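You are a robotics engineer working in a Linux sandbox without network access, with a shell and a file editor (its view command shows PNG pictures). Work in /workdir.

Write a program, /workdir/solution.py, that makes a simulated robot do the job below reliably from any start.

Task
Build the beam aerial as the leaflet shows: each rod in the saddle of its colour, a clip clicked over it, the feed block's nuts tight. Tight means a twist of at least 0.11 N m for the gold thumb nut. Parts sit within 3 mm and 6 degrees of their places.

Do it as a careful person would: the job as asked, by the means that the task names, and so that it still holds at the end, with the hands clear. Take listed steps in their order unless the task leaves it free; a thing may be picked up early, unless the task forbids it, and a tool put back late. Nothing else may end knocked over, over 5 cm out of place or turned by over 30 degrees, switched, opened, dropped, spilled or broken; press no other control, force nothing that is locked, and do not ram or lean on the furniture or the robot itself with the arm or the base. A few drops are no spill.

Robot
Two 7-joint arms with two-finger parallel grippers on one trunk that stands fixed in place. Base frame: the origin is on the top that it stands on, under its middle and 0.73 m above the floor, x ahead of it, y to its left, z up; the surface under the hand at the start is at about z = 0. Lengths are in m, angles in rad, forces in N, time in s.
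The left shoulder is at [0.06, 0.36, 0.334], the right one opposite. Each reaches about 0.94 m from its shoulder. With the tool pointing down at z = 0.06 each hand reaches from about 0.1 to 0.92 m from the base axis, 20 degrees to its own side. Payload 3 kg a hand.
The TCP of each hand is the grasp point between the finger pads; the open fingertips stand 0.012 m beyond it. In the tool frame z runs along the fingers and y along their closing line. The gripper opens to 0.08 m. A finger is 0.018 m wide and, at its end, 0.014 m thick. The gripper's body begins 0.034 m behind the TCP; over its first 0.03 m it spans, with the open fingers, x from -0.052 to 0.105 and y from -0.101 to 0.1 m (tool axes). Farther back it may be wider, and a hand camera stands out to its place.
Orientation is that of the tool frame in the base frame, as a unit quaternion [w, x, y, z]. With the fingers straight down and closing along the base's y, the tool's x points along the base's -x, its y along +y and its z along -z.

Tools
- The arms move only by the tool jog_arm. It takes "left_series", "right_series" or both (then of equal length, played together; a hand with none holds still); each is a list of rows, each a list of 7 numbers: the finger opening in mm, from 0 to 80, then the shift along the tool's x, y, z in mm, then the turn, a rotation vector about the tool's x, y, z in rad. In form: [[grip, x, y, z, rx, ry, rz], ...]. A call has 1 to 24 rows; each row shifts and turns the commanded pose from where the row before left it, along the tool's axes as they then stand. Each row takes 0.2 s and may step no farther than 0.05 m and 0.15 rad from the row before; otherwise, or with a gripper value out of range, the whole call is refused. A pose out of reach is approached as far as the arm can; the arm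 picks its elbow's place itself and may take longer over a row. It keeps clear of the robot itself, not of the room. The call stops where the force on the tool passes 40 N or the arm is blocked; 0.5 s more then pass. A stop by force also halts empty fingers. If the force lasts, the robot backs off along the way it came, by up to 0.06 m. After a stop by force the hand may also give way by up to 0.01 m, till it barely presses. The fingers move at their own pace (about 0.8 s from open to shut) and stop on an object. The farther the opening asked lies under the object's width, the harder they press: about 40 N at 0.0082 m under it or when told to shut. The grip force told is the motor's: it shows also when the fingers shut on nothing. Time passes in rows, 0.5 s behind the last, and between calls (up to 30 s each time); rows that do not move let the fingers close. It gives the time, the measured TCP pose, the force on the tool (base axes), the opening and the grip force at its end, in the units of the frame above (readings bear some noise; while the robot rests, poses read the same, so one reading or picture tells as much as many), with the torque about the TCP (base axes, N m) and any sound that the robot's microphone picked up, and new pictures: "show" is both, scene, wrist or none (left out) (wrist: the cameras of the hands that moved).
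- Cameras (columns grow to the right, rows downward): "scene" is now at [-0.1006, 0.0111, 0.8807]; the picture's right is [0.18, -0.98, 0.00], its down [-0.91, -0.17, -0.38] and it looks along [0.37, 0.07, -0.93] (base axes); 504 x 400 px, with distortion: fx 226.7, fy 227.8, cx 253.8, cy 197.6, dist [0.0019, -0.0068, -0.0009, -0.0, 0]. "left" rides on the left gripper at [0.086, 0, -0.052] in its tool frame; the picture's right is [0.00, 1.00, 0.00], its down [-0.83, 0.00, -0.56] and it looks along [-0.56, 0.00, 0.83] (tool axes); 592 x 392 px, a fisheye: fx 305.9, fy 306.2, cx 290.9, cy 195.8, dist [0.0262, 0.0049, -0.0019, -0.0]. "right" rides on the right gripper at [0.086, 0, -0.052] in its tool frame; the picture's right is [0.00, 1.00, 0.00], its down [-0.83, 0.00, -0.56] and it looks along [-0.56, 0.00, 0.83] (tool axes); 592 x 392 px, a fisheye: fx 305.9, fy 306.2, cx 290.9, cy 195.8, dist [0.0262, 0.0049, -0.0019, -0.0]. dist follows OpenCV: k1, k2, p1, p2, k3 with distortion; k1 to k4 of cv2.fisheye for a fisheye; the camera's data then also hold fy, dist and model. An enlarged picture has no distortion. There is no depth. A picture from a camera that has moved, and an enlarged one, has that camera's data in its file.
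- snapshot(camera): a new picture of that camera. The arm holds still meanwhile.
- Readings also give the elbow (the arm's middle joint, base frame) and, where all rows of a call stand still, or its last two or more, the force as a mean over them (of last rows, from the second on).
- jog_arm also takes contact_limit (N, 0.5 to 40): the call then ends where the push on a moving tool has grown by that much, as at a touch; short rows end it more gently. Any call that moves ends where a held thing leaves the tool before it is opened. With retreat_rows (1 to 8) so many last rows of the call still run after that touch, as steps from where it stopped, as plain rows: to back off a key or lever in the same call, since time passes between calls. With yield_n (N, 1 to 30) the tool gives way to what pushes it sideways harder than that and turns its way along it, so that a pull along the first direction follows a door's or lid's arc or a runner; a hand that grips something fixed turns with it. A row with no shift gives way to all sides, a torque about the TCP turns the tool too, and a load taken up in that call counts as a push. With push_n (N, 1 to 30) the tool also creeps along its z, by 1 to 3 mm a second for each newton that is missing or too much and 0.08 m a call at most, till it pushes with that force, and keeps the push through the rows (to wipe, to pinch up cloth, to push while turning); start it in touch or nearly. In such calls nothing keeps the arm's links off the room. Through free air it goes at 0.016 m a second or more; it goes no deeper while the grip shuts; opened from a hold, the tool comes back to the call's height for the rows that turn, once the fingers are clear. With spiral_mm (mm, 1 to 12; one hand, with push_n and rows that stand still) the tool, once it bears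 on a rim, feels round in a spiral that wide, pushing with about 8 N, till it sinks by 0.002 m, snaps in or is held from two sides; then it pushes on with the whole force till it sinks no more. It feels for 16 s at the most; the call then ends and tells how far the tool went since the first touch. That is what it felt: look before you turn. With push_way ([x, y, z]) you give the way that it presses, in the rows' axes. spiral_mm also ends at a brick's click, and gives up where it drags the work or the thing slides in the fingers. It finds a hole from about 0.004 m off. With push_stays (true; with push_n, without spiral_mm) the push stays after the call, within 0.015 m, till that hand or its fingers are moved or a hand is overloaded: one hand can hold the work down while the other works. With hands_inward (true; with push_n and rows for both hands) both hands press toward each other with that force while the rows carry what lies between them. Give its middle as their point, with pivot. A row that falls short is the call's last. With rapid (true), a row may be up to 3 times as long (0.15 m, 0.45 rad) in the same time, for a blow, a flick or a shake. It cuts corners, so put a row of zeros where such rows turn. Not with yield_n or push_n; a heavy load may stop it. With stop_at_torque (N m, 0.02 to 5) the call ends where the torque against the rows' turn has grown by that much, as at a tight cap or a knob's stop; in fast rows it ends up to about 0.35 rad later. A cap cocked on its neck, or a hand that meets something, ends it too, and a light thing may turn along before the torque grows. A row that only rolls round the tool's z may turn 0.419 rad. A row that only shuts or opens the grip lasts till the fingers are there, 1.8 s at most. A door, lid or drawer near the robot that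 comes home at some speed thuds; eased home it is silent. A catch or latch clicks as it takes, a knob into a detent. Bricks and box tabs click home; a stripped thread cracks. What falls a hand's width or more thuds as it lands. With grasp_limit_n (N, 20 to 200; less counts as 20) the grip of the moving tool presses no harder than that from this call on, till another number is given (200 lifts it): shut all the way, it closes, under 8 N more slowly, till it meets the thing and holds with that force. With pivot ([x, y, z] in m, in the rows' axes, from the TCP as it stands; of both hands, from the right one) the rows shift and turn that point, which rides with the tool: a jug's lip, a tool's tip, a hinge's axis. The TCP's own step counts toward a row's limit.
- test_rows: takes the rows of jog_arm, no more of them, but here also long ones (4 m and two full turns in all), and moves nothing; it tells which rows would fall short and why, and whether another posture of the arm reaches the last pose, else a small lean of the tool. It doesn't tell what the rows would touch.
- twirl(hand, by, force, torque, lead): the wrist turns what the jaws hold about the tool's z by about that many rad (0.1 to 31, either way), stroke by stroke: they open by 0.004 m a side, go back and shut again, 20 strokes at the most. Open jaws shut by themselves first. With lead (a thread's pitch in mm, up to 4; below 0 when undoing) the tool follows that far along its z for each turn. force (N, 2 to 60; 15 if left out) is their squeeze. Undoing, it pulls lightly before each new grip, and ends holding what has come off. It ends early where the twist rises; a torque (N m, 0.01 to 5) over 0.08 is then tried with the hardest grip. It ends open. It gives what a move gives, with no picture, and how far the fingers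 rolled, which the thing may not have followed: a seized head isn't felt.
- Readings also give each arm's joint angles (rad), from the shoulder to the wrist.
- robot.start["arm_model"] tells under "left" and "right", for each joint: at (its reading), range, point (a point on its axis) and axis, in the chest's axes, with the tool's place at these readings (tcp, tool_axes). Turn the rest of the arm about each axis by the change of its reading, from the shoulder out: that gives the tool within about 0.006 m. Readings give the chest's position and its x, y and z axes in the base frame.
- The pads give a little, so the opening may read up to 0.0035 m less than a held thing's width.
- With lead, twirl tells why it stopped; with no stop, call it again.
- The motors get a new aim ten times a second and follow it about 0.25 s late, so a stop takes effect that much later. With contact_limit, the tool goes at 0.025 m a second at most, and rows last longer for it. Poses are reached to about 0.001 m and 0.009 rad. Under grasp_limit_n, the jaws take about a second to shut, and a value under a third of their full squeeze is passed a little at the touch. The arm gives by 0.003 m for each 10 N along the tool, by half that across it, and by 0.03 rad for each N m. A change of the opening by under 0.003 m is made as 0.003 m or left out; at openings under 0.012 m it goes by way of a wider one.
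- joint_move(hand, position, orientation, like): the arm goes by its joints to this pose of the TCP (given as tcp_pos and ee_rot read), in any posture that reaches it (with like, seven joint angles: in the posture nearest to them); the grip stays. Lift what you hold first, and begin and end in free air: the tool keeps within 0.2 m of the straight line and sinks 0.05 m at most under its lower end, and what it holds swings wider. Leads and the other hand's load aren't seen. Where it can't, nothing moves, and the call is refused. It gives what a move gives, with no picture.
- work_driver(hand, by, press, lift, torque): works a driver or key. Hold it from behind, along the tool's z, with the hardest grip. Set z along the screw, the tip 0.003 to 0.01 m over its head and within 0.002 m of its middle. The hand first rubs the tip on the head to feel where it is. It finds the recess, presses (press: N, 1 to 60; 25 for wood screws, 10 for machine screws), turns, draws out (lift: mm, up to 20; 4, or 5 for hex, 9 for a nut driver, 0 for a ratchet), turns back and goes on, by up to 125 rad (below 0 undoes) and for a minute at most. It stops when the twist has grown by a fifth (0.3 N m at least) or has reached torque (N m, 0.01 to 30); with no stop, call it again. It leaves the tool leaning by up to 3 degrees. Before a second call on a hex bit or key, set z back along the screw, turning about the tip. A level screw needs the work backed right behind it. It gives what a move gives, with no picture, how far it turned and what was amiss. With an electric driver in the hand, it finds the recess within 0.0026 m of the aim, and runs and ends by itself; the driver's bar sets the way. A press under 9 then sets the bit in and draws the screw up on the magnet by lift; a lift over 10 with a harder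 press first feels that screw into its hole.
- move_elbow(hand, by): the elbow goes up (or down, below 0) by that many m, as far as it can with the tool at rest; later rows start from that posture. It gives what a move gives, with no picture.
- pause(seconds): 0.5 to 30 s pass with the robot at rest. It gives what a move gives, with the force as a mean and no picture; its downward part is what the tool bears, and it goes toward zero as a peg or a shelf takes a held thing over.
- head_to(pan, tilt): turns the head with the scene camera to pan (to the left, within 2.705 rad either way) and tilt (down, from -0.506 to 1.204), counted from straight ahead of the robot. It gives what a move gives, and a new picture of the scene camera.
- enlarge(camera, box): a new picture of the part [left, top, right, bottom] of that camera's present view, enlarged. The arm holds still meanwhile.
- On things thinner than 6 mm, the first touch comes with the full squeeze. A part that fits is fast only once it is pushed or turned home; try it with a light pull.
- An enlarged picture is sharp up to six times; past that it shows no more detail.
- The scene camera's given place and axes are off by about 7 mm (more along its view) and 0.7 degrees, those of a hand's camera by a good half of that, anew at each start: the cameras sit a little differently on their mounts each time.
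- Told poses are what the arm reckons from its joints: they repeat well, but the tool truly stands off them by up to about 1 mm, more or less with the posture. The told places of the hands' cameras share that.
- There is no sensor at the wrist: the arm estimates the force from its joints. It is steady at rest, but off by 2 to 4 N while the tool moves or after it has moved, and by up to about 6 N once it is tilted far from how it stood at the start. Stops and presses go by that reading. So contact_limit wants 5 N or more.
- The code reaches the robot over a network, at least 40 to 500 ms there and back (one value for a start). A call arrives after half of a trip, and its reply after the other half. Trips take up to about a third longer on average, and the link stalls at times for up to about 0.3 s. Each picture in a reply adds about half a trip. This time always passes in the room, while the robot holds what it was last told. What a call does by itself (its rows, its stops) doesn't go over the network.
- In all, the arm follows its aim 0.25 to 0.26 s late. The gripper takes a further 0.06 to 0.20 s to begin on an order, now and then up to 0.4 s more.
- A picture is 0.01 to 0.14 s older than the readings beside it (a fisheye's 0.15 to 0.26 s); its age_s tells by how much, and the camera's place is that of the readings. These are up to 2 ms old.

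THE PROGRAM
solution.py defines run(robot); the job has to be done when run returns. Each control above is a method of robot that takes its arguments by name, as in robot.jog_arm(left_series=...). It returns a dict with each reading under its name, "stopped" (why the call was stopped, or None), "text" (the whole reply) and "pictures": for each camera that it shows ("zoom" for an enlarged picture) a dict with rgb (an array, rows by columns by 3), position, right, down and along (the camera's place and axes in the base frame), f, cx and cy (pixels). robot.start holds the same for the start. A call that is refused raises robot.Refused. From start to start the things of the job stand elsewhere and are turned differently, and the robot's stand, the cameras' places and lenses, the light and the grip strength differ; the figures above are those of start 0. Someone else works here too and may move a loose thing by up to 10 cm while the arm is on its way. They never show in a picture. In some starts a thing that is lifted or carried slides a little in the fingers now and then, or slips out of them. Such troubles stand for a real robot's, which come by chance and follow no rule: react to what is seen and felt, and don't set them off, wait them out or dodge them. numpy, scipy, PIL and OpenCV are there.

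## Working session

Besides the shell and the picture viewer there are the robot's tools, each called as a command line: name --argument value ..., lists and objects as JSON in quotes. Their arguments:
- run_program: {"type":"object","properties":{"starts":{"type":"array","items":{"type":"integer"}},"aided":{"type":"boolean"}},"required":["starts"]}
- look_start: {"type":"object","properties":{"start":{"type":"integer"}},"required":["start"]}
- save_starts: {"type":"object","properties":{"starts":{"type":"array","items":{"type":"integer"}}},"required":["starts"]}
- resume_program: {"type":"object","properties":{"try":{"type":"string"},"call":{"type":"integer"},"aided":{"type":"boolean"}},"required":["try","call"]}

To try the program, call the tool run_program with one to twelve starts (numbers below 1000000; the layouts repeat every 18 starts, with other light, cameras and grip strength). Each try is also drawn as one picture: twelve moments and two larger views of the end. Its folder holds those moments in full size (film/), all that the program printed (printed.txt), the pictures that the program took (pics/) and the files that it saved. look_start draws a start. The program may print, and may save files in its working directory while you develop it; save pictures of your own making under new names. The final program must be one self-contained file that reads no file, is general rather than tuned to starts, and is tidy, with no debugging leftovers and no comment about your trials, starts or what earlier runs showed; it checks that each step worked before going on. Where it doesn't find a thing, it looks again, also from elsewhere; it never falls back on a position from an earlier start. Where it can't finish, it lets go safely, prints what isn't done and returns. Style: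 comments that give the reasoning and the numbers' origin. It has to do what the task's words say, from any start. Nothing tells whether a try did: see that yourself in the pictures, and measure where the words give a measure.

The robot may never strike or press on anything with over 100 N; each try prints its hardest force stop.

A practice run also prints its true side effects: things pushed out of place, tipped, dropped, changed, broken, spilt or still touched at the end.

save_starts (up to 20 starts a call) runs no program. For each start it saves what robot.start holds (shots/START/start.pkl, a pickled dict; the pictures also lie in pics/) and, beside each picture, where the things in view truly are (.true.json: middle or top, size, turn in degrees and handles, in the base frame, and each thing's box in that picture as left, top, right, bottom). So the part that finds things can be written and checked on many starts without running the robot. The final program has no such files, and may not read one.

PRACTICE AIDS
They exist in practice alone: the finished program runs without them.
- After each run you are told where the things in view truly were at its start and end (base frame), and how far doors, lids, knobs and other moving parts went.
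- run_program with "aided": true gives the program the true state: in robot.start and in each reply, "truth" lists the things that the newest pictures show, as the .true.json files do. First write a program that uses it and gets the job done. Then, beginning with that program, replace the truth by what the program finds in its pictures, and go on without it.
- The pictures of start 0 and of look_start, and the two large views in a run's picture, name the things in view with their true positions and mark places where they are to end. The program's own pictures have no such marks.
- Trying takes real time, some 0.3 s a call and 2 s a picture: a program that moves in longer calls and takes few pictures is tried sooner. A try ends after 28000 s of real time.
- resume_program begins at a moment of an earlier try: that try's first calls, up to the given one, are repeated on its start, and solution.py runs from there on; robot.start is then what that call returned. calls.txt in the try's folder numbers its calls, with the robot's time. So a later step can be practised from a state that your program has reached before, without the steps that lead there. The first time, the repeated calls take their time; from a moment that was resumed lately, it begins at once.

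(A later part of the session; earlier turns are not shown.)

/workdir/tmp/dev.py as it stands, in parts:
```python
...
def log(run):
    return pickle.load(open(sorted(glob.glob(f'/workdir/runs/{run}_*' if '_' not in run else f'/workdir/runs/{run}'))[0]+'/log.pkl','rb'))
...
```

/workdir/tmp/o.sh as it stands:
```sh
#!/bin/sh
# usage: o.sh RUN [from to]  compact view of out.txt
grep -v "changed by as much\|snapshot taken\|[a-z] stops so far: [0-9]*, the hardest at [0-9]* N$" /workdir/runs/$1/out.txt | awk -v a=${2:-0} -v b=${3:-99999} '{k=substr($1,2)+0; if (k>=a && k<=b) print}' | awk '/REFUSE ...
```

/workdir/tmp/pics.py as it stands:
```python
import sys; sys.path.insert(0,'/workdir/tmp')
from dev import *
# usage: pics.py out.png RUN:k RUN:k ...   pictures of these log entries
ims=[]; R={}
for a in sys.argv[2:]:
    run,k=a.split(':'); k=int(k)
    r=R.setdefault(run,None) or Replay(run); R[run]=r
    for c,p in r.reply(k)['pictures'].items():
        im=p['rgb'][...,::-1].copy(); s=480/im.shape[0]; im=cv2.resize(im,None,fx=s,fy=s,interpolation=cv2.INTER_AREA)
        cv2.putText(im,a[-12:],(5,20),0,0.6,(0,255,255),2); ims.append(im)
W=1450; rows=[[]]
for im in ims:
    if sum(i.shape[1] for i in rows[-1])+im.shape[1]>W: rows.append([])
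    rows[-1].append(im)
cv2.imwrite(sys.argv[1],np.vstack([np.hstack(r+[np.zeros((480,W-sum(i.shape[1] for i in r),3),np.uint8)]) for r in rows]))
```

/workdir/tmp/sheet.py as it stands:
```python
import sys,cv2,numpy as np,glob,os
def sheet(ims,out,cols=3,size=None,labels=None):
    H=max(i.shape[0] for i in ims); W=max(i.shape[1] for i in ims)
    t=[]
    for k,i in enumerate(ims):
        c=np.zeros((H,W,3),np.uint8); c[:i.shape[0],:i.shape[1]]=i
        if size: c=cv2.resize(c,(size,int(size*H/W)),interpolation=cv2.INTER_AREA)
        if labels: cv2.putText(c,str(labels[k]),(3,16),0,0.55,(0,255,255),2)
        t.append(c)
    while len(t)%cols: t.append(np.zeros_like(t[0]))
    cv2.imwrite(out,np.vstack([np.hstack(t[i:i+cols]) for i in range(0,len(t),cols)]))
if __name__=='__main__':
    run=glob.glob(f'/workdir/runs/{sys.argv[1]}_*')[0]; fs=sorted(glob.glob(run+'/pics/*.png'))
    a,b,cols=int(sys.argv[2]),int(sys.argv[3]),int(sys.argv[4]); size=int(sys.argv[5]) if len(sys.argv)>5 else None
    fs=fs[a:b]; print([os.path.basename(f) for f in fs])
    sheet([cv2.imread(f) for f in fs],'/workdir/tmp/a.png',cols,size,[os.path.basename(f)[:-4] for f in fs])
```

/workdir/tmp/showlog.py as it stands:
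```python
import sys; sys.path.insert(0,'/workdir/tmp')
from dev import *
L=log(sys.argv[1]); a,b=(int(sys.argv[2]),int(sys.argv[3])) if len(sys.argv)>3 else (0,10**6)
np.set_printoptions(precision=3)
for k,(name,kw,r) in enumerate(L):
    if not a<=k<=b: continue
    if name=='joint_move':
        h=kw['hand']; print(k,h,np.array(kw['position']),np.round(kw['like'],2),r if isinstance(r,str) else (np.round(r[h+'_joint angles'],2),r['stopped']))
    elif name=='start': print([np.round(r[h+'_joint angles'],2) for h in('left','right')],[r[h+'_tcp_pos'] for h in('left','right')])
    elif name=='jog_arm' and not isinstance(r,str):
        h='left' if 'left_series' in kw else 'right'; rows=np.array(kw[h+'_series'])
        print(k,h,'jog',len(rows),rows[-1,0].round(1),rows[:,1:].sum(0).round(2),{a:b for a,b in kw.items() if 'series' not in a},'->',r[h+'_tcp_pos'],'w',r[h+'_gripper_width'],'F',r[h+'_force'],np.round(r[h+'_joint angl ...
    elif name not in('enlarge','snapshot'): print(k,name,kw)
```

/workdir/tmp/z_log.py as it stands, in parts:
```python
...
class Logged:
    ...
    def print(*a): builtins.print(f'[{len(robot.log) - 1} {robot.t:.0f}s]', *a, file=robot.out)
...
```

run_program --starts '[360,361,362,367,370,371,372,373,374,375,376,377]'

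```text
start 360: the program ran to its end; ended at 1412 s after 597 calls; force stops 1, the hardest at 40 N; side effects: none; picture: runs/020_start360/film.png
truly, at the start (base frame, m): red aerial rod middle [0.312, 0.351, 0.007], turned 81.0 degrees; orange aerial rod middle [0.364, -0.305, 0.007], turned -81.0 degrees; yellow aerial rod middle [0.112, -0.225, 0.007], turned 120.0 degrees; green aerial rod middle [0.412, 0.516, 0.007], turned -46.0 degrees; blue aerial rod middle [0.201, -0.074, 0.007], turned 104.0 degrees; purple aerial rod middle [0.336, 0.187, 0.007], turned -174.0 degrees; black feed block middle [0.436, 0.117, 0.007], turned -23.0 degrees; white saddle clip middle [0.452, 0.314, 0.008], turned -174.0 degrees; white saddle clip middle [0.355, -0.019, 0.008], turned -165.0 degrees; white saddle clip middle [0.227, 0.127, 0.008], turned -116.0 degrees; white saddle clip middle [0.504, -0.056, 0.008], turned -102.0 degrees; white saddle clip middle [0.267, -0.224, 0.008], turned -121.0 degrees; white saddle clip middle [0.266, -0.014, 0.008], turned -164.0 degrees; gold thumb nut middle [0.347, -0.065, 0.007], turned 148.0 degrees; gold thumb nut middle [0.246, 0.064, 0.007], turned 4.0 degrees; aerial leaflet middle [0.648, 0.03, 0.133], turned -92.0 degrees
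truly, at the end (base frame, m): red aerial rod middle [0.38, 0.235, 0.061], turned 90.0 degrees; orange aerial rod middle [0.38, 0.075, 0.061], turned -90.0 degrees; yellow aerial rod middle [0.38, 0.008, 0.061], turned 91.0 degrees; green aerial rod middle [0.38, -0.059, 0.061], turned -90.0 degrees; blue aerial rod middle [0.38, -0.126, 0.061], turned 90.0 degrees; purple aerial rod middle [0.38, -0.192, 0.061], turned -90.0 degrees; black feed block middle [0.38, 0.155, 0.059], turned -90.0 degrees; white saddle clip middle [0.38, 0.235, 0.062], turned 90.0 degrees; white saddle clip middle [0.38, 0.008, 0.062], turned -90.0 degrees; white saddle clip middle [0.38, -0.193, 0.062], turned 89.0 degrees; white saddle clip middle [0.38, -0.126, 0.062], turned 89.0 degrees; white saddle clip middle [0.38, 0.075, 0.062], turned -90.0 degrees; white saddle clip middle [0.38, -0.059, 0.062], turned -90.0 degrees; gold thumb nut middle [0.38, 0.133, 0.072], turned 43.0 degrees; gold thumb nut middle [0.38, 0.177, 0.072], turned -108.0 degrees

start 361: the program ran to its end; ended at 2207 s after 790 calls; force stops 0; side effects: none; picture: runs/020_start361/film.png
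truly, at the start (base frame, m): red aerial rod middle [0.403, 0.484, 0.007], turned 82.0 degrees; orange aerial rod middle [0.34, -0.334, 0.007], turned 91.0 degrees; yellow aerial rod middle [0.213, -0.208, 0.007], turned 89.0 degrees; green aerial rod middle [0.309, 0.418, 0.007], turned 82.0 degrees; blue aerial rod middle [0.45, -0.224, 0.007], turned -23.0 degrees; purple aerial rod middle [0.183, 0.291, 0.007], turned -93.0 degrees; black feed block middle [0.469, 0.134, 0.007], turned -4.0 degrees; white saddle clip middle [0.241, -0.27, 0.008], turned 60.0 degrees; white saddle clip middle [0.367, 0.164, 0.008], turned -25.0 degrees; white saddle clip middle [0.42, -0.002, 0.008], turned 99.0 degrees; white saddle clip middle [0.209, -0.005, 0.008], turned 125.0 degrees; white saddle clip middle [0.306, -0.282, 0.008], turned 55.0 degrees; gold thumb nut middle [0.434, -0.062, 0.007], turned -151.0 degrees; gold thumb nut middle [0.272, 0.039, 0.007], turned -31.0 degrees; aerial leaflet middle [0.623, 0.003, 0.133], turned -91.0 degrees; masking tape middle [0.63, 0.52, 0.013], turned -90.0 degrees
truly, at the end (base frame, m): red aerial rod middle [0.329, 0.236, 0.061], turned 90.0 degrees; orange aerial rod middle [0.33, 0.075, 0.061], turned 90.0 degrees; yellow aerial rod middle [0.33, 0.008, 0.061], turned 90.0 degrees; green aerial rod middle [0.33, -0.059, 0.061], turned 90.0 degrees; blue aerial rod middle [0.33, -0.126, 0.061], turned -90.0 degrees; purple aerial rod middle [0.33, -0.193, 0.061], turned -90.0 degrees; black feed block middle [0.33, 0.156, 0.059], turned -90.0 degrees; white saddle clip middle [0.33, -0.059, 0.062], turned -90.0 degrees; white saddle clip middle [0.33, 0.008, 0.062], turned -90.0 degrees; white saddle clip middle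 [0.502, -0.336, 0.008], turned 87.0 degrees; white saddle clip middle [0.33, 0.075, 0.062], turned 90.0 degrees; white saddle clip middle [0.33, 0.235, 0.062], turned 90.0 degrees

start 362: the program ran to its end; ended at 1469 s after 537 calls; force stops 0; side effects: none; picture: runs/020_start362/film.png
truly, at the start (base frame, m): red aerial rod middle [0.288, 0.298, 0.007], turned -79.0 degrees; orange aerial rod middle [0.448, -0.408, 0.007], turned -87.0 degrees; yellow aerial rod middle [0.347, -0.406, 0.007], turned 179.0 degrees; green aerial rod middle [0.215, 0.023, 0.007], turned 95.0 degrees; blue aerial rod middle [0.321, -0.189, 0.007], turned -159.0 degrees; purple aerial rod middle [0.293, 0.18, 0.007], turned -137.0 degrees; black feed block middle [0.464, 0.053, 0.007], turned -91.0 degrees; white saddle clip middle [0.421, -0.118, 0.008], turned -111.0 degrees; white saddle clip middle [0.135, -0.259, 0.008], turned -124.0 degrees; white saddle clip middle [0.199, -0.203, 0.008], turned 51.0 degrees; white saddle clip middle [0.531, -0.308, 0.008], turned 10.0 degrees; white saddle clip middle [0.274, -0.29, 0.008], turned -102.0 degrees; gold thumb nut middle [0.344, -0.557, 0.007], turned -8.0 degrees; tape measure middle [0.69, -0.56, 0.033], turned -120.0 degrees; aerial leaflet middle [0.667, -0.076, 0.133], turned -92.0 degrees; masking tape middle [0.68, 0.42, 0.013], turned -90.0 degrees
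truly, at the end (base frame, m): red aerial rod middle [0.38, 0.135, 0.061], turned -90.0 degrees; orange aerial rod middle [0.38, -0.025, 0.061], turned -90.0 degrees; yellow aerial rod middle [0.381, -0.092, 0.061], turned 90.0 degrees; green aerial rod middle [0.38, -0.159, 0.061], turned 90.0 degrees; blue aerial rod middle [0.38, -0.226, 0.061], turned 90.0 degrees; purple aerial rod middle [0.38, -0.293, 0.061], turned 90.0 degrees; black feed block middle [0.38, 0.055, 0.059], turned -90.0 degrees; white saddle clip middle [0.38, 0.135, 0.062], turned 90.0 degrees; white saddle clip middle [0.38, -0.293, 0.062], turned -90.0 degrees; white saddle clip middle [0.38, -0.092, 0.062], turned 90.0 degrees; white saddle clip middle [0.38, -0.226, 0.062], turned -90.0 degrees; white saddle clip middle [0.38, -0.025, 0.062], turned 90.0 degrees; white saddle clip middle [0.38, -0.159, 0.062], turned -90.0 degrees; gold thumb nut middle [0.38, 0.077, 0.072], turned -66.0 degrees; gold thumb nut middle [0.38, 0.033, 0.072], turned -1.0 degrees

start 367: the program ran to its end; ended at 1522 s after 576 calls; force stops 1, the hardest at 40 N; side effects: none; picture: runs/020_start367/film.png
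truly, at the start (base frame, m): red aerial rod middle [0.214, 0.17, 0.007], turned 134.0 degrees; orange aerial rod middle [0.422, -0.475, 0.007], turned -42.0 degrees; yellow aerial rod middle [0.638, -0.348, 0.007], turned 63.0 degrees; green aerial rod middle [0.126, 0.241, 0.007], turned 135.0 degrees; blue aerial rod middle [0.218, -0.342, 0.007], turned 47.0 degrees; purple aerial rod middle [0.126, -0.024, 0.007], turned 111.0 degrees; black feed block middle [0.274, -0.089, 0.007], turned -130.0 degrees; white saddle clip middle [0.425, -0.074, 0.008], turned 68.0 degrees; white saddle clip middle [0.345, -0.011, 0.008], turned 158.0 degrees; white saddle clip middle [0.391, -0.264, 0.008], turned -149.0 degrees; white saddle clip middle [0.288, -0.271, 0.008], turned -93.0 degrees; white saddle clip middle [0.746, -0.203, 0.008], turned -160.0 degrees; gold thumb nut middle [0.574, -0.226, 0.007], turned 122.0 degrees; gold thumb nut middle [0.458, -0.037, 0.007], turned -35.0 degrees; aerial leaflet middle [0.563, 0.077, 0.133], turned -40.0 degrees
truly, at the end (base frame, m): red aerial rod middle [0.244, 0.011, 0.061], turned 135.0 degrees; orange aerial rod middle [0.357, -0.103, 0.061], turned -45.0 degrees; yellow aerial rod middle [0.404, -0.15, 0.061], turned 135.0 degrees; green aerial rod middle [0.452, -0.197, 0.061], turned -44.0 degrees; blue aerial rod middle [0.499, -0.244, 0.061], turned -45.0 degrees; purple aerial rod middle [0.546, -0.292, 0.061], turned 135.0 degrees; black feed block middle [0.3, -0.046, 0.059], turned 135.0 degrees; white saddle clip middle [0.452, -0.197, 0.062], turned -45.0 degrees; white saddle clip middle [0.244, 0.011, 0.062], turned 135.0 degrees; white saddle clip middle [0.473, 0.211, 0.013], turned 104.0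 degrees; white saddle clip middle [0.357, -0.103, 0.062], turned 135.0 degrees; white saddle clip middle [0.404, -0.15, 0.062], turned 135.0 degrees; white saddle clip middle [0.499, -0.245, 0.062], turned -45.0 degrees; gold thumb nut middle [0.316, -0.062, 0.072], turned 146.0 degrees; gold thumb nut middle [0.285, -0.03, 0.072], turned -45.0 degrees

start 370: the program ran to its end; ended at 1254 s after 511 calls; force stops 0; side effects: none; picture: runs/020_start370/film.png
truly, at the start (base frame, m): red aerial rod middle [0.477, 0.09, 0.007], turned 165.0 degrees; orange aerial rod middle [0.475, -0.469, 0.007], turned -3.0 degrees; yellow aerial rod middle [0.152, -0.207, 0.007], turned -72.0 degrees; green aerial rod middle [0.153, 0.118, 0.007], turned -37.0 degrees; blue aerial rod middle [0.288, -0.457, 0.007], turned 135.0 degrees; purple aerial rod middle [0.439, 0.339, 0.007], turned 160.0 degrees; black feed block middle [0.354, -0.095, 0.007], turned -135.0 degrees; white saddle clip middle [0.135, -0.001, 0.008], turned 155.0 degrees; white saddle clip middle [0.537, 0.016, 0.008], turned -82.0 degrees; white saddle clip middle [0.227, -0.045, 0.008], turned 0.0 degrees; white saddle clip middle [0.441, -0.261, 0.008], turned -2.0 degrees; white saddle clip middle [0.245, -0.271, 0.008], turned -143.0 degrees; white saddle clip middle [0.348, 0.07, 0.008], turned -83.0 degrees; gold thumb nut middle [0.485, -0.14, 0.007], turned -89.0 degrees; gold thumb nut middle [0.297, 0.124, 0.007], turned -60.0 degrees; aerial leaflet middle [0.677, -0.03, 0.133], turned -90.0 degrees
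truly, at the end (base frame, m): red aerial rod middle [0.38, 0.186, 0.061], turned -90.0 degrees; orange aerial rod middle [0.38, 0.025, 0.061], turned 90.0 degrees; yellow aerial rod middle [0.38, -0.042, 0.061], turned -90.0 degrees; green aerial rod middle [0.38, -0.109, 0.061], turned -90.0 degrees; blue aerial rod middle [0.38, -0.176, 0.061], turned 89.0 degrees; purple aerial rod middle [0.381, -0.243, 0.061], turned 90.0 degrees; black feed block middle [0.38, 0.105, 0.059], turned -90.0 degrees; white saddle clip middle [0.38, 0.025, 0.062], turned -90.0 degrees; white saddle clip middle [0.38, -0.243, 0.062], turned -90.0 degrees; white saddle clip middle [0.38, -0.109, 0.062], turned -90.0 degrees; white saddle clip middle [0.38, -0.042, 0.062], turned 90.0 degrees; white saddle clip middle [0.38, -0.176, 0.062], turned -90.0 degrees; white saddle clip middle [0.38, 0.185, 0.062], turned -90.0 degrees; gold thumb nut middle [0.38, 0.127, 0.072], turned -46.0 degrees; gold thumb nut middle [0.38, 0.083, 0.072], turned 88.0 degrees

start 371: the program ran to its end; ended at 1485 s after 520 calls; force stops 0; side effects: none; picture: runs/020_start371/film.png
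truly, at the start (base frame, m): red aerial rod middle [0.184, -0.029, 0.007], turned -6.0 degrees; orange aerial rod middle [0.54, -0.583, 0.007], turned -54.0 degrees; green aerial rod middle [0.427, 0.231, 0.007], turned -144.0 degrees; blue aerial rod middle [0.272, -0.4, 0.007], turned 43.0 degrees; purple aerial rod middle [0.487, -0.005, 0.007], turned 118.0 degrees; black feed block middle [0.474, -0.214, 0.007], turned -151.0 degrees; white saddle clip middle [0.248, -0.21, 0.008], turned 44.0 degrees; white saddle clip middle [0.282, -0.153, 0.008], turned 58.0 degrees; white saddle clip middle [0.35, -0.141, 0.008], turned 83.0 degrees; white saddle clip middle [0.284, -0.254, 0.008], turned 8.0 degrees; white saddle clip middle [0.345, -0.565, 0.008], turned -172.0 degrees; white saddle clip middle [0.262, -0.297, 0.008], turned -28.0 degrees; gold thumb nut middle [0.389, -0.496, 0.007], turned 167.0 degrees; gold thumb nut middle [0.479, -0.353, 0.007], turned 87.0 degrees; tape measure middle [0.69, -0.66, 0.033], turned -120.0 degrees; aerial leaflet middle [0.678, -0.197, 0.133], turned -90.0 degrees
truly, at the end (base frame, m): red aerial rod middle [0.38, 0.035, 0.061], turned 90.0 degrees; orange aerial rod middle [0.38, -0.125, 0.061], turned 90.0 degrees; yellow aerial rod middle [0.38, -0.192, 0.061], turned 90.0 degrees; green aerial rod middle [0.381, -0.259, 0.061], turned 90.0 degrees; blue aerial rod middle [0.38, -0.326, 0.061], turned 89.0 degrees; purple aerial rod middle [0.38, -0.393, 0.061], turned 90.0 degrees; black feed block middle [0.381, -0.045, 0.059], turned -90.0 degrees; white saddle clip middle [0.38, -0.393, 0.062], turned 90.0 degrees; white saddle clip middle [0.38, 0.035, 0.062], turned -90.0 degrees; white saddle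 clip middle [0.38, -0.326, 0.062], turned 90.0 degrees; white saddle clip middle [0.38, -0.125, 0.062], turned 90.0 degrees; white saddle clip middle [0.38, -0.192, 0.062], turned -90.0 degrees; white saddle clip middle [0.38, -0.259, 0.062], turned 90.0 degrees; gold thumb nut middle [0.38, -0.067, 0.072], turned 177.0 degrees; gold thumb nut middle [0.38, -0.023, 0.072], turned 89.0 degrees

start 372: the program ran to its end; ended at 1466 s after 570 calls; force stops 0; side effects: none; picture: runs/020_start372/film.png
truly, at the start (base frame, m): red aerial rod middle [0.141, 0.133, 0.007], turned 152.0 degrees; orange aerial rod middle [0.248, -0.447, 0.007], turned -14.0 degrees; yellow aerial rod middle [0.226, -0.007, 0.007], turned 4.0 degrees; green aerial rod middle [0.363, 0.297, 0.007], turned 90.0 degrees; blue aerial rod middle [0.453, -0.363, 0.007], turned 45.0 degrees; purple aerial rod middle [0.333, 0.217, 0.007], turned -110.0 degrees; black feed block middle [0.405, 0.053, 0.007], turned 151.0 degrees; white saddle clip middle [0.435, -0.085, 0.008], turned -8.0 degrees; white saddle clip middle [0.143, -0.111, 0.008], turned -177.0 degrees; white saddle clip middle [0.235, -0.21, 0.008], turned -122.0 degrees; white saddle clip middle [0.383, -0.1, 0.008], turned 154.0 degrees; white saddle clip middle [0.241, -0.131, 0.008], turned 110.0 degrees; white saddle clip middle [0.239, -0.297, 0.008], turned 177.0 degrees; gold thumb nut middle [0.147, 0.0, 0.007], turned -56.0 degrees; gold thumb nut middle [0.457, -0.276, 0.007], turned 109.0 degrees; aerial leaflet middle [0.616, 0.008, 0.133], turned -91.0 degrees
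truly, at the end (base frame, m): red aerial rod middle [0.33, 0.185, 0.061], turned 90.0 degrees; orange aerial rod middle [0.33, 0.025, 0.061], turned 90.0 degrees; yellow aerial rod middle [0.33, -0.042, 0.061], turned -90.0 degrees; green aerial rod middle [0.33, -0.109, 0.061], turned 90.0 degrees; blue aerial rod middle [0.33, -0.176, 0.061], turned 90.0 degrees; purple aerial rod middle [0.33, -0.243, 0.061], turned -90.0 degrees; black feed block middle [0.33, 0.104, 0.059], turned 89.0 degrees; white saddle clip middle [0.33, -0.042, 0.062], turned -90.0 degrees; white saddle clip middle [0.33, -0.176, 0.062], turned -90.0 degrees; white saddle clip middle [0.33, 0.185, 0.062], turned -90.0 degrees; white saddle clip middle [0.348, -0.046, 0.008], turned 165.0 degrees; white saddle clip middle [0.33, -0.109, 0.062], turned 90.0 degrees; white saddle clip middle [0.33, 0.025, 0.062], turned 90.0 degrees; gold thumb nut middle [0.33, 0.127, 0.072], turned -47.0 degrees; gold thumb nut middle [0.33, 0.083, 0.072], turned 174.0 degrees

start 373: the program ran to its end; ended at 1699 s after 606 calls; force stops 1, the hardest at 40 N; side effects: none; picture: runs/020_start373/film.png
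truly, at the start (base frame, m): red aerial rod middle [0.537, 0.372, 0.007], turned -140.0 degrees; orange aerial rod middle [0.144, -0.111, 0.007], turned 40.0 degrees; yellow aerial rod middle [0.22, -0.215, 0.007], turned 154.0 degrees; green aerial rod middle [0.512, 0.522, 0.007], turned -131.0 degrees; blue aerial rod middle [0.022, 0.156, 0.007], turned -37.0 degrees; purple aerial rod middle [0.536, 0.153, 0.007], turned -164.0 degrees; black feed block middle [0.337, -0.022, 0.007], turned -44.0 degrees; white saddle clip middle [0.675, 0.376, 0.008], turned -35.0 degrees; white saddle clip middle [0.31, 0.177, 0.008], turned 63.0 degrees; white saddle clip middle [0.446, 0.147, 0.008], turned -44.0 degrees; white saddle clip middle [0.359, 0.201, 0.008], turned -120.0 degrees; white saddle clip middle [0.039, -0.136, 0.008], turned 3.0 degrees; white saddle clip middle [0.242, -0.101, 0.008], turned 145.0 degrees; gold thumb nut middle [0.165, 0.233, 0.007], turned 13.0 degrees; gold thumb nut middle [0.453, -0.034, 0.007], turned -30.0 degrees; aerial leaflet middle [0.563, -0.111, 0.133], turned -135.0 degrees
truly, at the end (base frame, m): red aerial rod middle [0.506, 0.251, 0.061], turned -135.0 degrees; orange aerial rod middle [0.393, 0.138, 0.061], turned 45.0 degrees; yellow aerial rod middle [0.345, 0.09, 0.061], turned -135.0 degrees; green aerial rod middle [0.297, 0.043, 0.061], turned -135.0 degrees; blue aerial rod middle [0.251, -0.004, 0.061], turned -135.0 degrees; purple aerial rod middle [0.203, -0.052, 0.061], turned -135.0 degrees; black feed block middle [0.45, 0.195, 0.059], turned 45.0 degrees; white saddle clip middle [0.298, 0.043, 0.062], turned -135.0 degrees; white saddle clip middle [0.392, 0.138, 0.062], turned 45.0 degrees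; white saddle clip middle [0.345, 0.09, 0.062], turned -135.0 degrees; white saddle clip middle [0.506, 0.251, 0.062], turned -135.0 degrees; white saddle clip middle [0.25, -0.004, 0.062], turned 45.0 degrees; white saddle clip middle [0.242, -0.101, 0.008], turned 145.0 degrees; gold thumb nut middle [0.433, 0.179, 0.072], turned 43.0 degrees; gold thumb nut middle [0.465, 0.21, 0.072], turned -47.0 degrees

start 374: the program ran to its end; ended at 1250 s after 520 calls; force stops 0; side effects: none; picture: runs/020_start374/film.png
truly, at the start (base frame, m): red aerial rod middle [0.365, 0.233, 0.007], turned -87.0 degrees; orange aerial rod middle [0.257, -0.454, 0.007], turned 84.0 degrees; yellow aerial rod middle [0.533, -0.448, 0.007], turned 61.0 degrees; green aerial rod middle [0.354, 0.381, 0.007], turned -21.0 degrees; blue aerial rod middle [0.26, -0.113, 0.007], turned 39.0 degrees; purple aerial rod middle [0.248, 0.118, 0.007], turned 36.0 degrees; black feed block middle [0.45, 0.102, 0.007], turned -150.0 degrees; white saddle clip middle [0.481, -0.116, 0.008], turned -105.0 degrees; white saddle clip middle [0.335, 0.178, 0.008], turned -60.0 degrees; white saddle clip middle [0.189, -0.262, 0.008], turned 161.0 degrees; white saddle clip middle [0.195, -0.314, 0.008], turned 154.0 degrees; white saddle clip middle [0.342, -0.053, 0.008], turned 9.0 degrees; white saddle clip middle [0.3, -0.235, 0.008], turned -179.0 degrees; gold thumb nut middle [0.443, -0.336, 0.007], turned -119.0 degrees; gold thumb nut middle [0.513, -0.198, 0.007], turned -150.0 degrees; aerial leaflet middle [0.646, -0.055, 0.133], turned -92.0 degrees
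truly, at the end (base frame, m): red aerial rod middle [0.38, 0.135, 0.061], turned -89.0 degrees; orange aerial rod middle [0.38, -0.025, 0.061], turned 90.0 degrees; yellow aerial rod middle [0.38, -0.091, 0.061], turned 90.0 degrees; green aerial rod middle [0.38, -0.158, 0.061], turned -90.0 degrees; blue aerial rod middle [0.38, -0.226, 0.061], turned 90.0 degrees; purple aerial rod middle [0.381, -0.292, 0.061], turned -90.0 degrees; black feed block middle [0.38, 0.055, 0.059], turned -90.0 degrees; white saddle clip middle [0.38, -0.226, 0.062], turned -90.0 degrees; white saddle clip middle [0.38, -0.293, 0.062], turned -90.0 degrees; white saddle clip middle [0.38, -0.092, 0.062], turned 90.0 degrees; white saddle clip middle [0.38, -0.159, 0.062], turned -91.0 degrees; white saddle clip middle [0.38, 0.135, 0.062], turned 90.0 degrees; white saddle clip middle [0.38, -0.025, 0.062], turned -90.0 degrees; gold thumb nut middle [0.38, 0.077, 0.072], turned 180.0 degrees

start 375: the program ran to its end; ended at 1405 s after 571 calls; force stops 0; side effects: none; picture: runs/020_start375/film.png
truly, at the start (base frame, m): red aerial rod middle [0.415, 0.122, 0.007], turned 1.0 degrees; orange aerial rod middle [0.317, -0.367, 0.007], turned -180.0 degrees; yellow aerial rod middle [0.441, -0.276, 0.007], turned -179.0 degrees; green aerial rod middle [0.351, 0.357, 0.007], turned 130.0 degrees; blue aerial rod middle [0.245, -0.642, 0.007], turned 37.0 degrees; purple aerial rod middle [0.317, 0.146, 0.007], turned -71.0 degrees; black feed block middle [0.46, -0.096, 0.007], turned 26.0 degrees; white saddle clip middle [0.333, -0.198, 0.008], turned 177.0 degrees; white saddle clip middle [0.13, 0.012, 0.008], turned 29.0 degrees; white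 saddle clip middle [0.494, 0.049, 0.008], turned -116.0 degrees; white saddle clip middle [0.359, -0.479, 0.008], turned 106.0 degrees; white saddle clip middle [0.297, -0.054, 0.008], turned 109.0 degrees; white saddle clip middle [0.265, -0.423, 0.008], turned 25.0 degrees; gold thumb nut middle [0.513, -0.48, 0.007], turned 12.0 degrees; gold thumb nut middle [0.592, -0.573, 0.007], turned 31.0 degrees; aerial leaflet middle [0.677, -0.18, 0.133], turned -90.0 degrees
truly, at the end (base frame, m): red aerial rod middle [0.38, 0.035, 0.061], turned -90.0 degrees; orange aerial rod middle [0.38, -0.125, 0.061], turned -90.0 degrees; yellow aerial rod middle [0.38, -0.192, 0.061], turned -90.0 degrees; green aerial rod middle [0.38, -0.259, 0.061], turned 90.0 degrees; blue aerial rod middle [0.38, -0.326, 0.061], turned 90.0 degrees; purple aerial rod middle [0.38, -0.393, 0.061], turned -90.0 degrees; black feed block middle [0.381, -0.044, 0.059], turned 90.0 degrees; white saddle clip middle [0.38, 0.035, 0.062], turned 90.0 degrees; white saddle clip middle [0.38, -0.393, 0.062], turned -90.0 degrees; white saddle clip middle [0.38, -0.326, 0.062], turned 90.0 degrees; white saddle clip middle [0.38, -0.259, 0.062], turned -90.0 degrees; white saddle clip middle [0.38, -0.125, 0.062], turned 90.0 degrees; white saddle clip middle [0.38, -0.192, 0.062], turned 90.0 degrees

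start 376: the program ran to its end; ended at 1563 s after 593 calls; force stops 2, the hardest at 46 N; side effects: none; picture: runs/020_start376/film.png
truly, at the start (base frame, m): red aerial rod middle [0.469, 0.399, 0.007], turned 60.0 degrees; yellow aerial rod middle [0.477, -0.378, 0.007], turned -173.0 degrees; green aerial rod middle [0.414, 0.038, 0.007], turned 126.0 degrees; blue aerial rod middle [0.388, -0.349, 0.007], turned -136.0 degrees; purple aerial rod middle [0.469, 0.218, 0.007], turned 146.0 degrees; black feed block middle [0.362, -0.14, 0.007], turned -99.0 degrees; white saddle clip middle [0.303, 0.232, 0.008], turned 5.0 degrees; white saddle clip middle [0.226, 0.211, 0.008], turned 73.0 degrees; white saddle clip middle [0.035, -0.195, 0.008], turned -56.0 degrees; white saddle clip middle [0.249, -0.122, 0.008], turned 91.0 degrees; white saddle clip middle [0.405, -0.468, 0.008], turned 59.0 degrees; gold thumb nut middle [0.481, -0.169, 0.007], turned 92.0 degrees; aerial leaflet middle [0.627, -0.08, 0.133], turned -90.0 degrees; tape measure middle [0.64, -0.56, 0.033], turned -120.0 degrees; masking tape middle [0.63, 0.42, 0.013], turned -90.0 degrees
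truly, at the end (base frame, m): red aerial rod middle [0.33, 0.135, 0.061], turned 90.0 degrees; orange aerial rod middle [0.33, -0.025, 0.061], turned 70.0 degrees; yellow aerial rod middle [0.33, -0.092, 0.061], turned -90.0 degrees; green aerial rod middle [0.33, -0.159, 0.061], turned 90.0 degrees; blue aerial rod middle [0.331, -0.226, 0.061], turned -90.0 degrees; purple aerial rod middle [0.33, -0.293, 0.061], turned 90.0 degrees; black feed block middle [0.33, 0.056, 0.059], turned -90.0 degrees; white saddle clip middle [0.33, -0.293, 0.062], turned 90.0 degrees; white saddle clip middle [0.33, -0.226, 0.062], turned 90.0 degrees; white saddle clip middle [0.33, -0.159, 0.062], turned -90.0 degrees; white saddle clip middle [0.33, -0.092, 0.062], turned 90.0 degrees; white saddle clip middle [0.33, -0.025, 0.062], turned 90.0 degrees; white saddle clip middle [0.33, 0.135, 0.062], turned 90.0 degrees; gold thumb nut middle [0.33, 0.077, 0.072], turned 77.0 degrees

start 377: the program ran to its end; ended at 1469 s after 513 calls; force stops 0; side effects: none; picture: runs/020_start377/film.png
truly, at the start (base frame, m): red aerial rod middle [0.419, -0.044, 0.007], turned 7.0 degrees; orange aerial rod middle [0.458, -0.214, 0.007], turned 142.0 degrees; yellow aerial rod middle [0.258, -0.512, 0.007], turned -55.0 degrees; green aerial rod middle [0.55, 0.253, 0.007], turned -163.0 degrees; blue aerial rod middle [0.502, -0.386, 0.007], turned -13.0 degrees; purple aerial rod middle [0.19, 0.252, 0.007], turned 110.0 degrees; black feed block middle [0.525, -0.05, 0.007], turned 0.0 degrees; white saddle clip middle [0.285, -0.209, 0.008], turned -145.0 degrees; white saddle clip middle [0.309, -0.397, 0.008], turned -22.0 degrees; white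 saddle clip middle [0.191, -0.238, 0.008], turned 16.0 degrees; white saddle clip middle [0.278, -0.063, 0.008], turned 101.0 degrees; white saddle clip middle [0.228, -0.401, 0.008], turned -174.0 degrees; white saddle clip middle [0.324, -0.086, 0.008], turned -110.0 degrees; gold thumb nut middle [0.447, -0.371, 0.007], turned 34.0 degrees; gold thumb nut middle [0.579, -0.435, 0.007], turned -171.0 degrees; aerial leaflet middle [0.677, -0.08, 0.133], turned -90.0 degrees
truly, at the end (base frame, m): red aerial rod middle [0.38, 0.135, 0.061], turned 90.0 degrees; orange aerial rod middle [0.38, -0.025, 0.061], turned 90.0 degrees; yellow aerial rod middle [0.38, -0.092, 0.061], turned 90.0 degrees; green aerial rod middle [0.381, -0.159, 0.061], turned -90.0 degrees; blue aerial rod middle [0.38, -0.226, 0.061], turned 90.0 degrees; purple aerial rod middle [0.381, -0.293, 0.061], turned 90.0 degrees; black feed block middle [0.38, 0.056, 0.059], turned 90.0 degrees; white saddle clip middle [0.38, 0.135, 0.062], turned -90.0 degrees; white saddle clip middle [0.38, -0.226, 0.062], turned -90.0 degrees; white saddle clip middle [0.38, -0.159, 0.062], turned -90.0 degrees; white saddle clip middle [0.38, -0.092, 0.062], turned 90.0 degrees; white saddle clip middle [0.38, -0.293, 0.062], turned -90.0 degrees; white saddle clip middle [0.38, -0.025, 0.062], turned 91.0 degrees; gold thumb nut middle [0.38, 0.077, 0.072], turned 97.0 degrees; gold thumb nut middle [0.38, 0.033, 0.072], turned -103.0 degrees
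```

```bash
cd /workdir; cat > tmp/g.sh <<'E'
#!/bin/sh
# setbacks of all runs of a batch, with repeats counted
for d in /workdir/runs/$1*; do echo "== $(basename $d)"; grep -v "^\[[0-9]* [0-9]*s\]  \|MOVE\|examine\|grasp\|set down\|found\|doubt\|BUILT" $d/out.txt | sed 's/clip on the /c:/; s/ [0-9]*s\]/]/' | awk '{k=$1; $1=""; if($0==l){n++; ks=ks k} else {if(l) print ks l; l=$0; ks=k}} END{print ks l}' | cut -c1-150; grep -o "^\[[0-9]*.*passed its limit at [0-9]* N" $d/out.txt | sed 's/ \..*limit//' ; done
E
chmod +x tmp/g.sh; tmp/g.sh 020
```

```text
== 020_start360
[107] thumb nut 1: the jaws didn't shut on the part as they should
[108] thumb nut 1: the nut part isn't where it was seen
[216] red rod: the part doesn't go into its seat
[597] The aerial is built.
[292 888s]    at 40 N
== 020_start361
[48] feed block: the jaws didn't shut on the part as they should
[267][273][296][339] c:orange rod: the clip part isn't where it was seen
[473] c:yellow rod: the clip part isn't where it was seen
[560][615] c:blue rod: the clip part isn't where it was seen
[658][718][784][788] c:blue rod: neither hand can get at the part
[788] Stopped: the c:blue rod can't be built in
[790] Not done: c:blue rod, clip on the purple rod
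== 020_start362
[473] c:purple rod: the hand didn't get down to the part
[537] The aerial is built.
== 020_start367
[275] c:red rod: the part slipped out of the fingers
[549] c:purple rod: the part slipped out of the fingers
[558][561][565][574] c:purple rod: neither hand can get at the part
[574] Stopped: the c:purple rod can't be built in
[576] Not done: c:purple rod
[303 902s]    at 40 N
== 020_start370
[76] feed block: the part slipped out of the fingers
[511] The aerial is built.
== 020_start371
[520] The aerial is built.
== 020_start372
[108][116] feed block: the clip part isn't where it was seen
[131] feed block: the jaws didn't shut on the part as they should
[132][139][146] feed block: the clip part isn't where it was seen
[544][565][566][567][568] c:purple rod: neither hand can get at the part
[568] Stopped: the c:purple rod can't be built in
[570] Not done: c:purple rod
== 020_start373
[80] feed block: the jaws didn't shut on the part as they should
[81] feed block: the clip part isn't where it was seen
[416][426][447] c:blue rod: the clip part isn't where it was seen
[538][602][603][604][605] c:purple rod: neither hand can get at the part
[605] Stopped: the c:purple rod can't be built in
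[606] Not done: c:purple rod
[406 1152s]    at 40 N
== 020_start374
[45] feed block: the jaws didn't shut on the part as they should
[46] feed block: the blue part isn't where it was seen
[520] The aerial is built.
== 020_start375
[406] c:green rod: the part slipped out of the fingers
[474] c:blue rod: the part slipped out of the fingers
[571] The aerial is built.
== 020_start376
[254] purple rod: the part doesn't go into its seat
[364] c:yellow rod: the part slipped out of the fingers
[546] c:purple rod: the part slipped out of the fingers
[593] The aerial is built.
[539 1444s]    at 46 N
[541 1447s]    at 45 N
== 020_start377
[513] The aerial is built.
```

```bash
cd /workdir; tmp/o.sh 020_start376 | grep " orange\| BUILT orange" | grep -v "clip on" | cut -c1-150; echo; tmp/o.sh 020_start376 244 256 | grep -v "jog_arm stopped in"; echo;  tmp/o.sh 020_start376 528 548 | grep -v "jog_arm stopped in"; python3 tmp/showlog.py 020_start376 537 546
```

```text
[31 64s] found orange 0.41 [ 0.215 -0.423 0.006] [0. 0. 1.]
[139 598s] MOVE orange right [ 0.592 -0.471 0.006] 2.01 [ 0.215 -0.423 0.006] [-0.172 0.537 -0.825]
[143 619s] examine orange right 0.58 (([-1.246, 0.816, 0. ]), ([0., 0., 1.]))
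[143 619s] MOVE orange right [ 0.592 -0.471 0.006] 1.16 [ 0.214 -0.422 0.006] [-0.172 0.536 -0.825]
[147 635s] grasp orange 0.004 0.007 [ 0.034 0.096 -0.407]
[152 644s] MOVE orange right seat 0.18 [ 0.592 -0.471 0.006] [-0. -0. -1.]
[154 647s] examine orange right 0.61 (([12.689, -5.412, 0. ]), ([0., 0., 1.]))
[154 647s] MOVE orange right seat 0.3 [ 0.604 -0.476 0.006] [ 0.088 0.225 -0.970]
[158 655s] grasp orange 0.013 0.014 [-0.091 0.343 0.237]
[164 668s] lowered orange 2.6 [-0.045 -0.121]
[168 673s] lowered orange 3.2 [0.390 0.155]
[173 684s] in place orange [0.54, 0.6] [ 0.882 -0.061 0.321] 0.7
[173 684s] BUILT orange rod
[346 1046s] in place orange [0.57, 0.59] [ 0.262 -0.435 0.327] 1.1

[244 829s] lowered purple 5.9 [-0.000 -0.055]
[245 836s] . jog_arm the left tool went since the first touch: [-0.000, 0.000, -0.003] | stopped in row 8 (left hand): it sank and bears again, or is held from two sides; 
[246 837s] spiral 2.0
[252 848s] set down [-0.247 -0.070 -0.7 ]
[254 851s] purple rod: the part doesn't go into its seat
[254 851s] MOVE purple left seat 0.08 [0.469 0.216 0.006] [-0. -0. -1.]
[255 851s] examine purple left 0.7 (([1.192, 0.198, 0. ]), ([0., 0., 1.]))
[255 851s] MOVE purple left seat 0.08 [0.470 0.216 0.006] [-0. -0. -1.]

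[528 1422s] examine clip right 0.62 (([-1.164, 2.428, -0. ]), ([0., 0., 1.]))
[528 1422s] MOVE clip right seat 1.07 [ 0.531 -0.499 0.010] [ 0.141 -0.196 -0.970]
[532 1429s] grasp clip 0.026 0.027 [-0.099 -0.205 0.337]
[537 1439s] boom 0.66 [-0.620 -0.087 0.043] -0.021
[537 1439s] grip 0.93 [-1.354 -0.024 -0.056] [-0.056 0.549 -0.057] | slid 0.93 [-1.425 -0.024 -0.003] [-0.052 0.614 -0.054]
[537 1439s] in place purple [0.84, 0.81] [ 0.171 0.112 -0.133] 2.2
[538 1442s] lowered clip 0.2 [0.374 0.287]
[539 1444s] . jog_arm heard: snap | stops so far: 1, the hardest at 46 N | stopped in row 3 (right hand): the force on the tool passed its limit at 46 N (the readings are from after the stop
[540 1445s] . jog_arm heard: pop | stops so far: 1, the hardest at 46 N
[541 1447s] . jog_arm heard: snap | stops so far: 2, the hardest at 46 N | stopped in row 4 (right hand): the force on the tool passed its limit at 45 N (the readings are from after the stop
[542 1448s] . jog_arm heard: pop | stops so far: 2, the hardest at 46 N
[546 1457s] . jog_arm stops so far: 2, the hardest at 46 N | stopped in row 5 (right hand): the held thing left the tool; 
[546 1457s] clip on the purple rod: the part slipped out of the fingers
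538 right jog 10 0.0 [-4.79  0.35 26.44  0.   -0.01  0.  ] {'contact_limit': 6} -> [0.3322, -0.2927, 0.0759] w 0.0263 F [-0.2, -0.2, -0.6] [ 1.95  0.35 -1.51  2.88  0.79  0.63 -0.35] stopped in row 10 (right hand): the forc
539 right jog 8 0.0 [0. 0. 0. 0. 0. 0.] {'push_n': 22, 'push_way': [-0.23435834358343582, 0.0010420104201042009, 0.9721497214972148]} -> [0.3323, -0.2931, 0.0745] w 0.0263 F [-2.0, 0.2, 0.0] [ 1.93  0.34 -1.5   2.88  0.78  0.62 -0.34] stopped in row 3 (right hand): the force
540 right jog 3 0.0 [ 1.44 -0.   -5.93  0.    0.    0.  ] {} -> [0.3326, -0.2931, 0.0801] w 0.0263 F [-0.4, 0.3, -1.3] [ 1.99  0.35 -1.56  2.88  0.78  0.65 -0.34] 
541 right jog 8 0.0 [0. 0. 0. 0. 0. 0.] {'push_n': 30, 'push_way': [-0.24207003346820524, 0.0010090414106598735, 0.970258254658075]} -> [0.3327, -0.2929, 0.074] w 0.0266 F [-1.6, -0.2, 0.0] [ 1.91  0.33 -1.48  2.88  0.76  0.62 -0.33] stopped in row 4 (right hand): the force
542 right jog 3 0.0 [ 2.09 -0.01 -8.24  0.    0.    0.  ] {} -> [0.3325, -0.2931, 0.0824] w 0.0266 F [0.6, -0.4, -0.4] [ 2.    0.35 -1.59  2.88  0.75  0.67 -0.33] 
543 right jog 2 0.0 [ 13.81  -0.05 -53.47   0.     0.     0.  ] {} -> [0.3326, -0.293, 0.1375] w 0.0266 F [-0.7, -0.3, 0.3] [ 2.33  0.58 -1.95  2.88  0.76  0.95 -0.35] 
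544 right [ 0.49  -0.378  0.166] [ 1.69  0.45 -1.59  2.6   0.39  0.63 -1.21] (array([ 1.7 ,  0.44, -1.6 ,  2.6 ,  0.37,  0.63, -1.19]), None)
545 right [ 0.529 -0.497  0.137] [ 0.42  0.18 -0.68  2.56 -0.18  0.27 -2.26] (array([ 0.46,  0.18, -0.71,  2.56, -0.15,  0.27, -2.29]), None)
546 right jog 5 0.0 [-21.08  -0.51  87.62   0.     0.     0.  ] {} -> [0.5299, -0.4979, 0.047] w 0.0 F [-0.1, 0.2, 0.4] [ 0.19  0.45 -0.4   2.52  0.05  0.03 -2.4 ] stopped in row 5 (right hand): the held 
```

```bash
cd /workdir; python3 tmp/showlog.py 020_start360 290 293 | cut -c1-230;  python3 tmp/showlog.py 020_start367 301 304| cut -c1-230; python3 tmp/showlog.py 020_start373 404 407| cut -c1-230; tmp/o.sh 020_start360 196 218 | grep -v "jog_arm stopped in" | cut -c1-150
```

```text
290 left jog 5 0.0 [26.08  0.   97.37  0.   -0.   -0.  ] {} -> [0.234, -0.1108, 0.0312] w 0.0048 F [0.2, -1.8, 0.9] [ 0.72  0.52  0.44  2.41  0.22  0.16 -1.43] 
291 left jog 1 0.0 [ 2.9  -0.   10.82 -0.   -0.   -0.  ] {'contact_limit': 8} -> [0.2339, -0.1106, 0.0198] w 0.0048 F [0.9, -1.2, 0.2] [ 0.74  0.55  0.43  2.4   0.22  0.14 -1.43] 
292 left jog 6 0.0 [ 3.11 -0.   11.59 -0.   -0.   -0.  ] {'contact_limit': 6} -> [0.2343, -0.1108, 0.0142] w 0.0048 F [0.0, -1.5, -0.1] [ 0.74  0.57  0.42  2.4   0.21  0.13 -1.43] stopped in row 5 (left hand): the force 
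293 left jog 1 21.8 [0. 0. 0. 0. 0. 0.] {} -> [0.2343, -0.1107, 0.0142] w 0.0219 F [0.4, -1.2, 0.2] [ 0.74  0.57  0.42  2.4   0.21  0.13 -1.43] 
301 right jog 4 0.0 [-1.81  0.27 38.92 -0.   -0.    0.  ] {'contact_limit': 8} -> [0.2441, 0.0096, 0.0966] w 0.0263 F [-1.9, -0.8, 0.7] [ 0.79  0.12  0.3   2.69 -0.1   0.33  0.4 ] 
303 right jog 10 0.0 [ 0.52  0.68 26.69  0.   -0.04 -0.  ] {'contact_limit': 6} -> [0.2441, 0.0106, 0.0767] w 0.0263 F [-1.3, 1.1, 1.0] [ 0.83  0.19  0.24  2.69 -0.23  0.23  0.5 ] stopped in row 10 (right hand): the forc
304 right jog 3 0.0 [ -0.79   0.02 -20.18   0.     0.     0.  ] {} -> [0.2442, 0.0109, 0.0969] w 0.0263 F [-1.8, 0.4, -2.0] [ 0.8   0.12  0.28  2.7  -0.15  0.29  0.44] 
405 left jog 10 0.0 [-0.59 -1.19 26.83 -0.   -0.   -0.  ] {'contact_limit': 6} -> [0.2984, 0.0429, 0.0741] w 0.0263 F [-1.2, 1.1, -1.5] [ 0.77  0.17  0.13  2.73 -0.07  0.25  0.19] stopped in row 10 (left hand): the force
406 left jog 8 0.0 [0. 0. 0. 0. 0. 0.] {'push_n': 22, 'push_way': [-0.0003257423378107919, 0.004458473347582064, 0.9999900079037485]} -> [0.2979, 0.0432, 0.0731] w 0.0263 F [-0.2, 0.9, 0.2] [ 0.77  0.17  0.13  2.73 -0.08  0.25  0.
407 left jog 3 0.0 [-0.01 -0.02 -6.1   0.    0.    0.  ] {} -> [0.298, 0.043, 0.0794] w 0.0263 F [-0.4, 1.4, -0.8] [ 0.77  0.15  0.14  2.73 -0.06  0.26  0.19] 
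[197 708s] boom 0.54 [-3.279 1.571 -0.145 ] 0.265
[197 708s] grip 0.78 [0.385 0.072 0.084] [-0.027 -0.064 -0.032] | slid 0.77 [-0.067 0.059 -1.159] [-0.035 -0.529 -0.040]
[198 710s] lowered red 7.0 [0.466 0.192]
[199 720s] . jog_arm the right tool went since the first touch: [-0.005, -0.001, -0.004] | stopped in row 8 (right hand): it sank and bears again, or 
[200 721s] spiral 3.1
[203 722s] boom 0.55 [-3.122 1.758 -0.157] 0.263
[203 722s] grip 0.76 [-0.360 -0.193 -0.146] [-0.023 -0.205 0.193] | slid 0.76 [-0.022 -0.200 -0.340] [-0.059 0.018 0.169]
[205 724s] boom 0.53 [-3.242 1.546 -0.156] 0.269
[205 724s] grip 0.76 [ 0.021 -0.005 0.054] [-0.035 -0.030 0.001 ] | slid 0.76 [-0.114 -0.002 0.133] [-0.040 -0.093 0.010]
[206 727s] lowered red 7.1 [-0.062 0.395]
[207 737s] . jog_arm the right tool went since the first touch: [-0.002, -0.000, -0.003] | stopped in row 8 (right hand): it sank and bears again, or 
[208 737s] spiral 3.2
[214 746s] set down [-0.143 0.090 -3.062]
[216 749s] red rod: the part doesn't go into its seat
[216 749s] MOVE red right seat 0.37 [0.310 0.351 0.006] [-0.238 0.041 -0.970]
[217 749s] examine red right 0.7 (([-1.096, 0.521, 0. ]), ([0., 0., 1.]))
[217 749s] MOVE red right [0.22 0.228 0.006] -0.1 [0.309 0.352 0.006] [-0.304 0.055 -0.951]
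```

```bash
cd /workdir; tmp/o.sh 020_start361 250 345 | grep "found\|examine\|isn't\|BUILT" | cut -c1-120; echo ...; tmp/o.sh 020_start361 545 665 | grep "found\|examine\|isn't\|BUILT\|neither\|MOVE" | cut -c1-120;  python3 - <<'E'
import sys; sys.path.insert(0,'/workdir/tmp')
from dev import *
for run in ('020_start360',):
    L=log(run); n=0
    for k,(name,kw,r) in enumerate(L):
        if name=='jog_arm' and 'push_n' in kw and 'spiral_mm' not in kw:
            h='left' if 'left_series' in kw else 'right'
            print([(x[2][h+'_tcp_pos'][2],x[2][h+'_force'][2]) for x in L[k-1:k+3]], np.array(L[k+1][1][h+'_series'])[:,3].sum().round(1))
    print([l for l in L[k0][2]['text'].split('\n') if not l.startswith(('right','left','chest'))] if (k0:=[k for k,x in enumerate(L) if x[1].get('push_n')==22][0]) else 0)
E
```

```text
[250 822s] BUILT clip on the red rod
[253 834s] examine clip right 0.58 (([-1.265, -0.165, 0. ]), ([0., 1., 0.]))
[267 859s] examine clip right 0.19 (([1.094, 4.094, 0. ]), ([0., 1., 0.]))
[267 859s] clip on the orange rod: the clip part isn't where it was seen
[271 866s] found clip 0.56 [ 0.502 -0.334 0.008 ] [0. 1. 0.]
[273 873s] examine clip right 0.2 (([-0.057, -1.201, 0. ]), ([0., 1., 0.]))
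[273 873s] clip on the orange rod: the clip part isn't where it was seen
[293 906s] found clip 0.61 [ 0.502 -0.334 0.008 ] [0. 1. 0.]
[296 919s] examine clip right 0.2 (([-0.775, -0.680, 0. ]), ([0., 1., 0.]))
[296 919s] clip on the orange rod: the clip part isn't where it was seen
[334 1013s] found clip 0.73 [ 0.502 -0.335 0.008 ] [0. 1. 0.]
[339 1032s] examine clip right 0.22 (([-0.781, 0.126, 0. ]), ([0., 1., 0.]))
[339 1032s] clip on the orange rod: the clip part isn't where it was seen
...
[556 1517s] BUILT clip on the green rod
[556 1517s] MOVE clip left [0.439 0.560 0.013] 0.82 [0.010 0.724 0.013] [ 0.207 -0.229 -0.951]
[560 1535s] examine clip left 0.02 (([-10.814, -11.620, -3.34 ]), ([ 0., 0., -1.]))
[560 1535s] clip on the blue rod: the clip part isn't where it was seen
[613 1670s] found clip 0.4 [-0.002 0.713 0.010] [0. 0. 1.]
[613 1670s] MOVE clip left seat 0.64 [-0.002 0.713 0.010] [-0. 0. -1.]
[615 1682s] examine clip left 0.03 (([ -4.833, -13.646, -0. ]), ([0., 0., 1.]))
[615 1682s] clip on the blue rod: the clip part isn't where it was seen
[658 1783s] found clip 0.57 [0.009 0.724 0.013] [-1. 0. 0.]
[658 1783s] clip on the blue rod: neither hand can get at the part
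[(0.0756, 0.6), (0.0741, 21.6), (0.0741, 4.3), (0.074, -0.4)] -5.9
[(0.0738, 1.0), (0.0724, 22.5), (0.0724, 7.5), (0.0723, 0.3)] -6.1
[(0.0742, -0.4), (0.0729, 22.8), (0.0729, 8.6), (0.0728, -1.2)] -6.1
[(0.074, -0.3), (0.0728, 21.5), (0.0727, 6.2), (0.0726, -0.2)] -6.1
[(0.0741, -1.2), (0.0727, 20.4), (0.0727, 5.0), (0.0726, -1.3)] -6.1
[(0.0742, 1.6), (0.073, 20.5), (0.073, 3.7), (0.0729, -1.0)] -6.1
['t: 1054.7', 'head pan, tilt: [0.0, 1.201]', 'heard: snap', 'stops so far: 1, the hardest at 40 N']
```

```bash
cd /workdir; python3 tmp/pics.py tmp/a.png 020_start361:267 020_start361:296 020_start361:560 020_start360:197 020_start376:243 020_start376:173 2>&1 | tail -3
```

```text
(no output)
```

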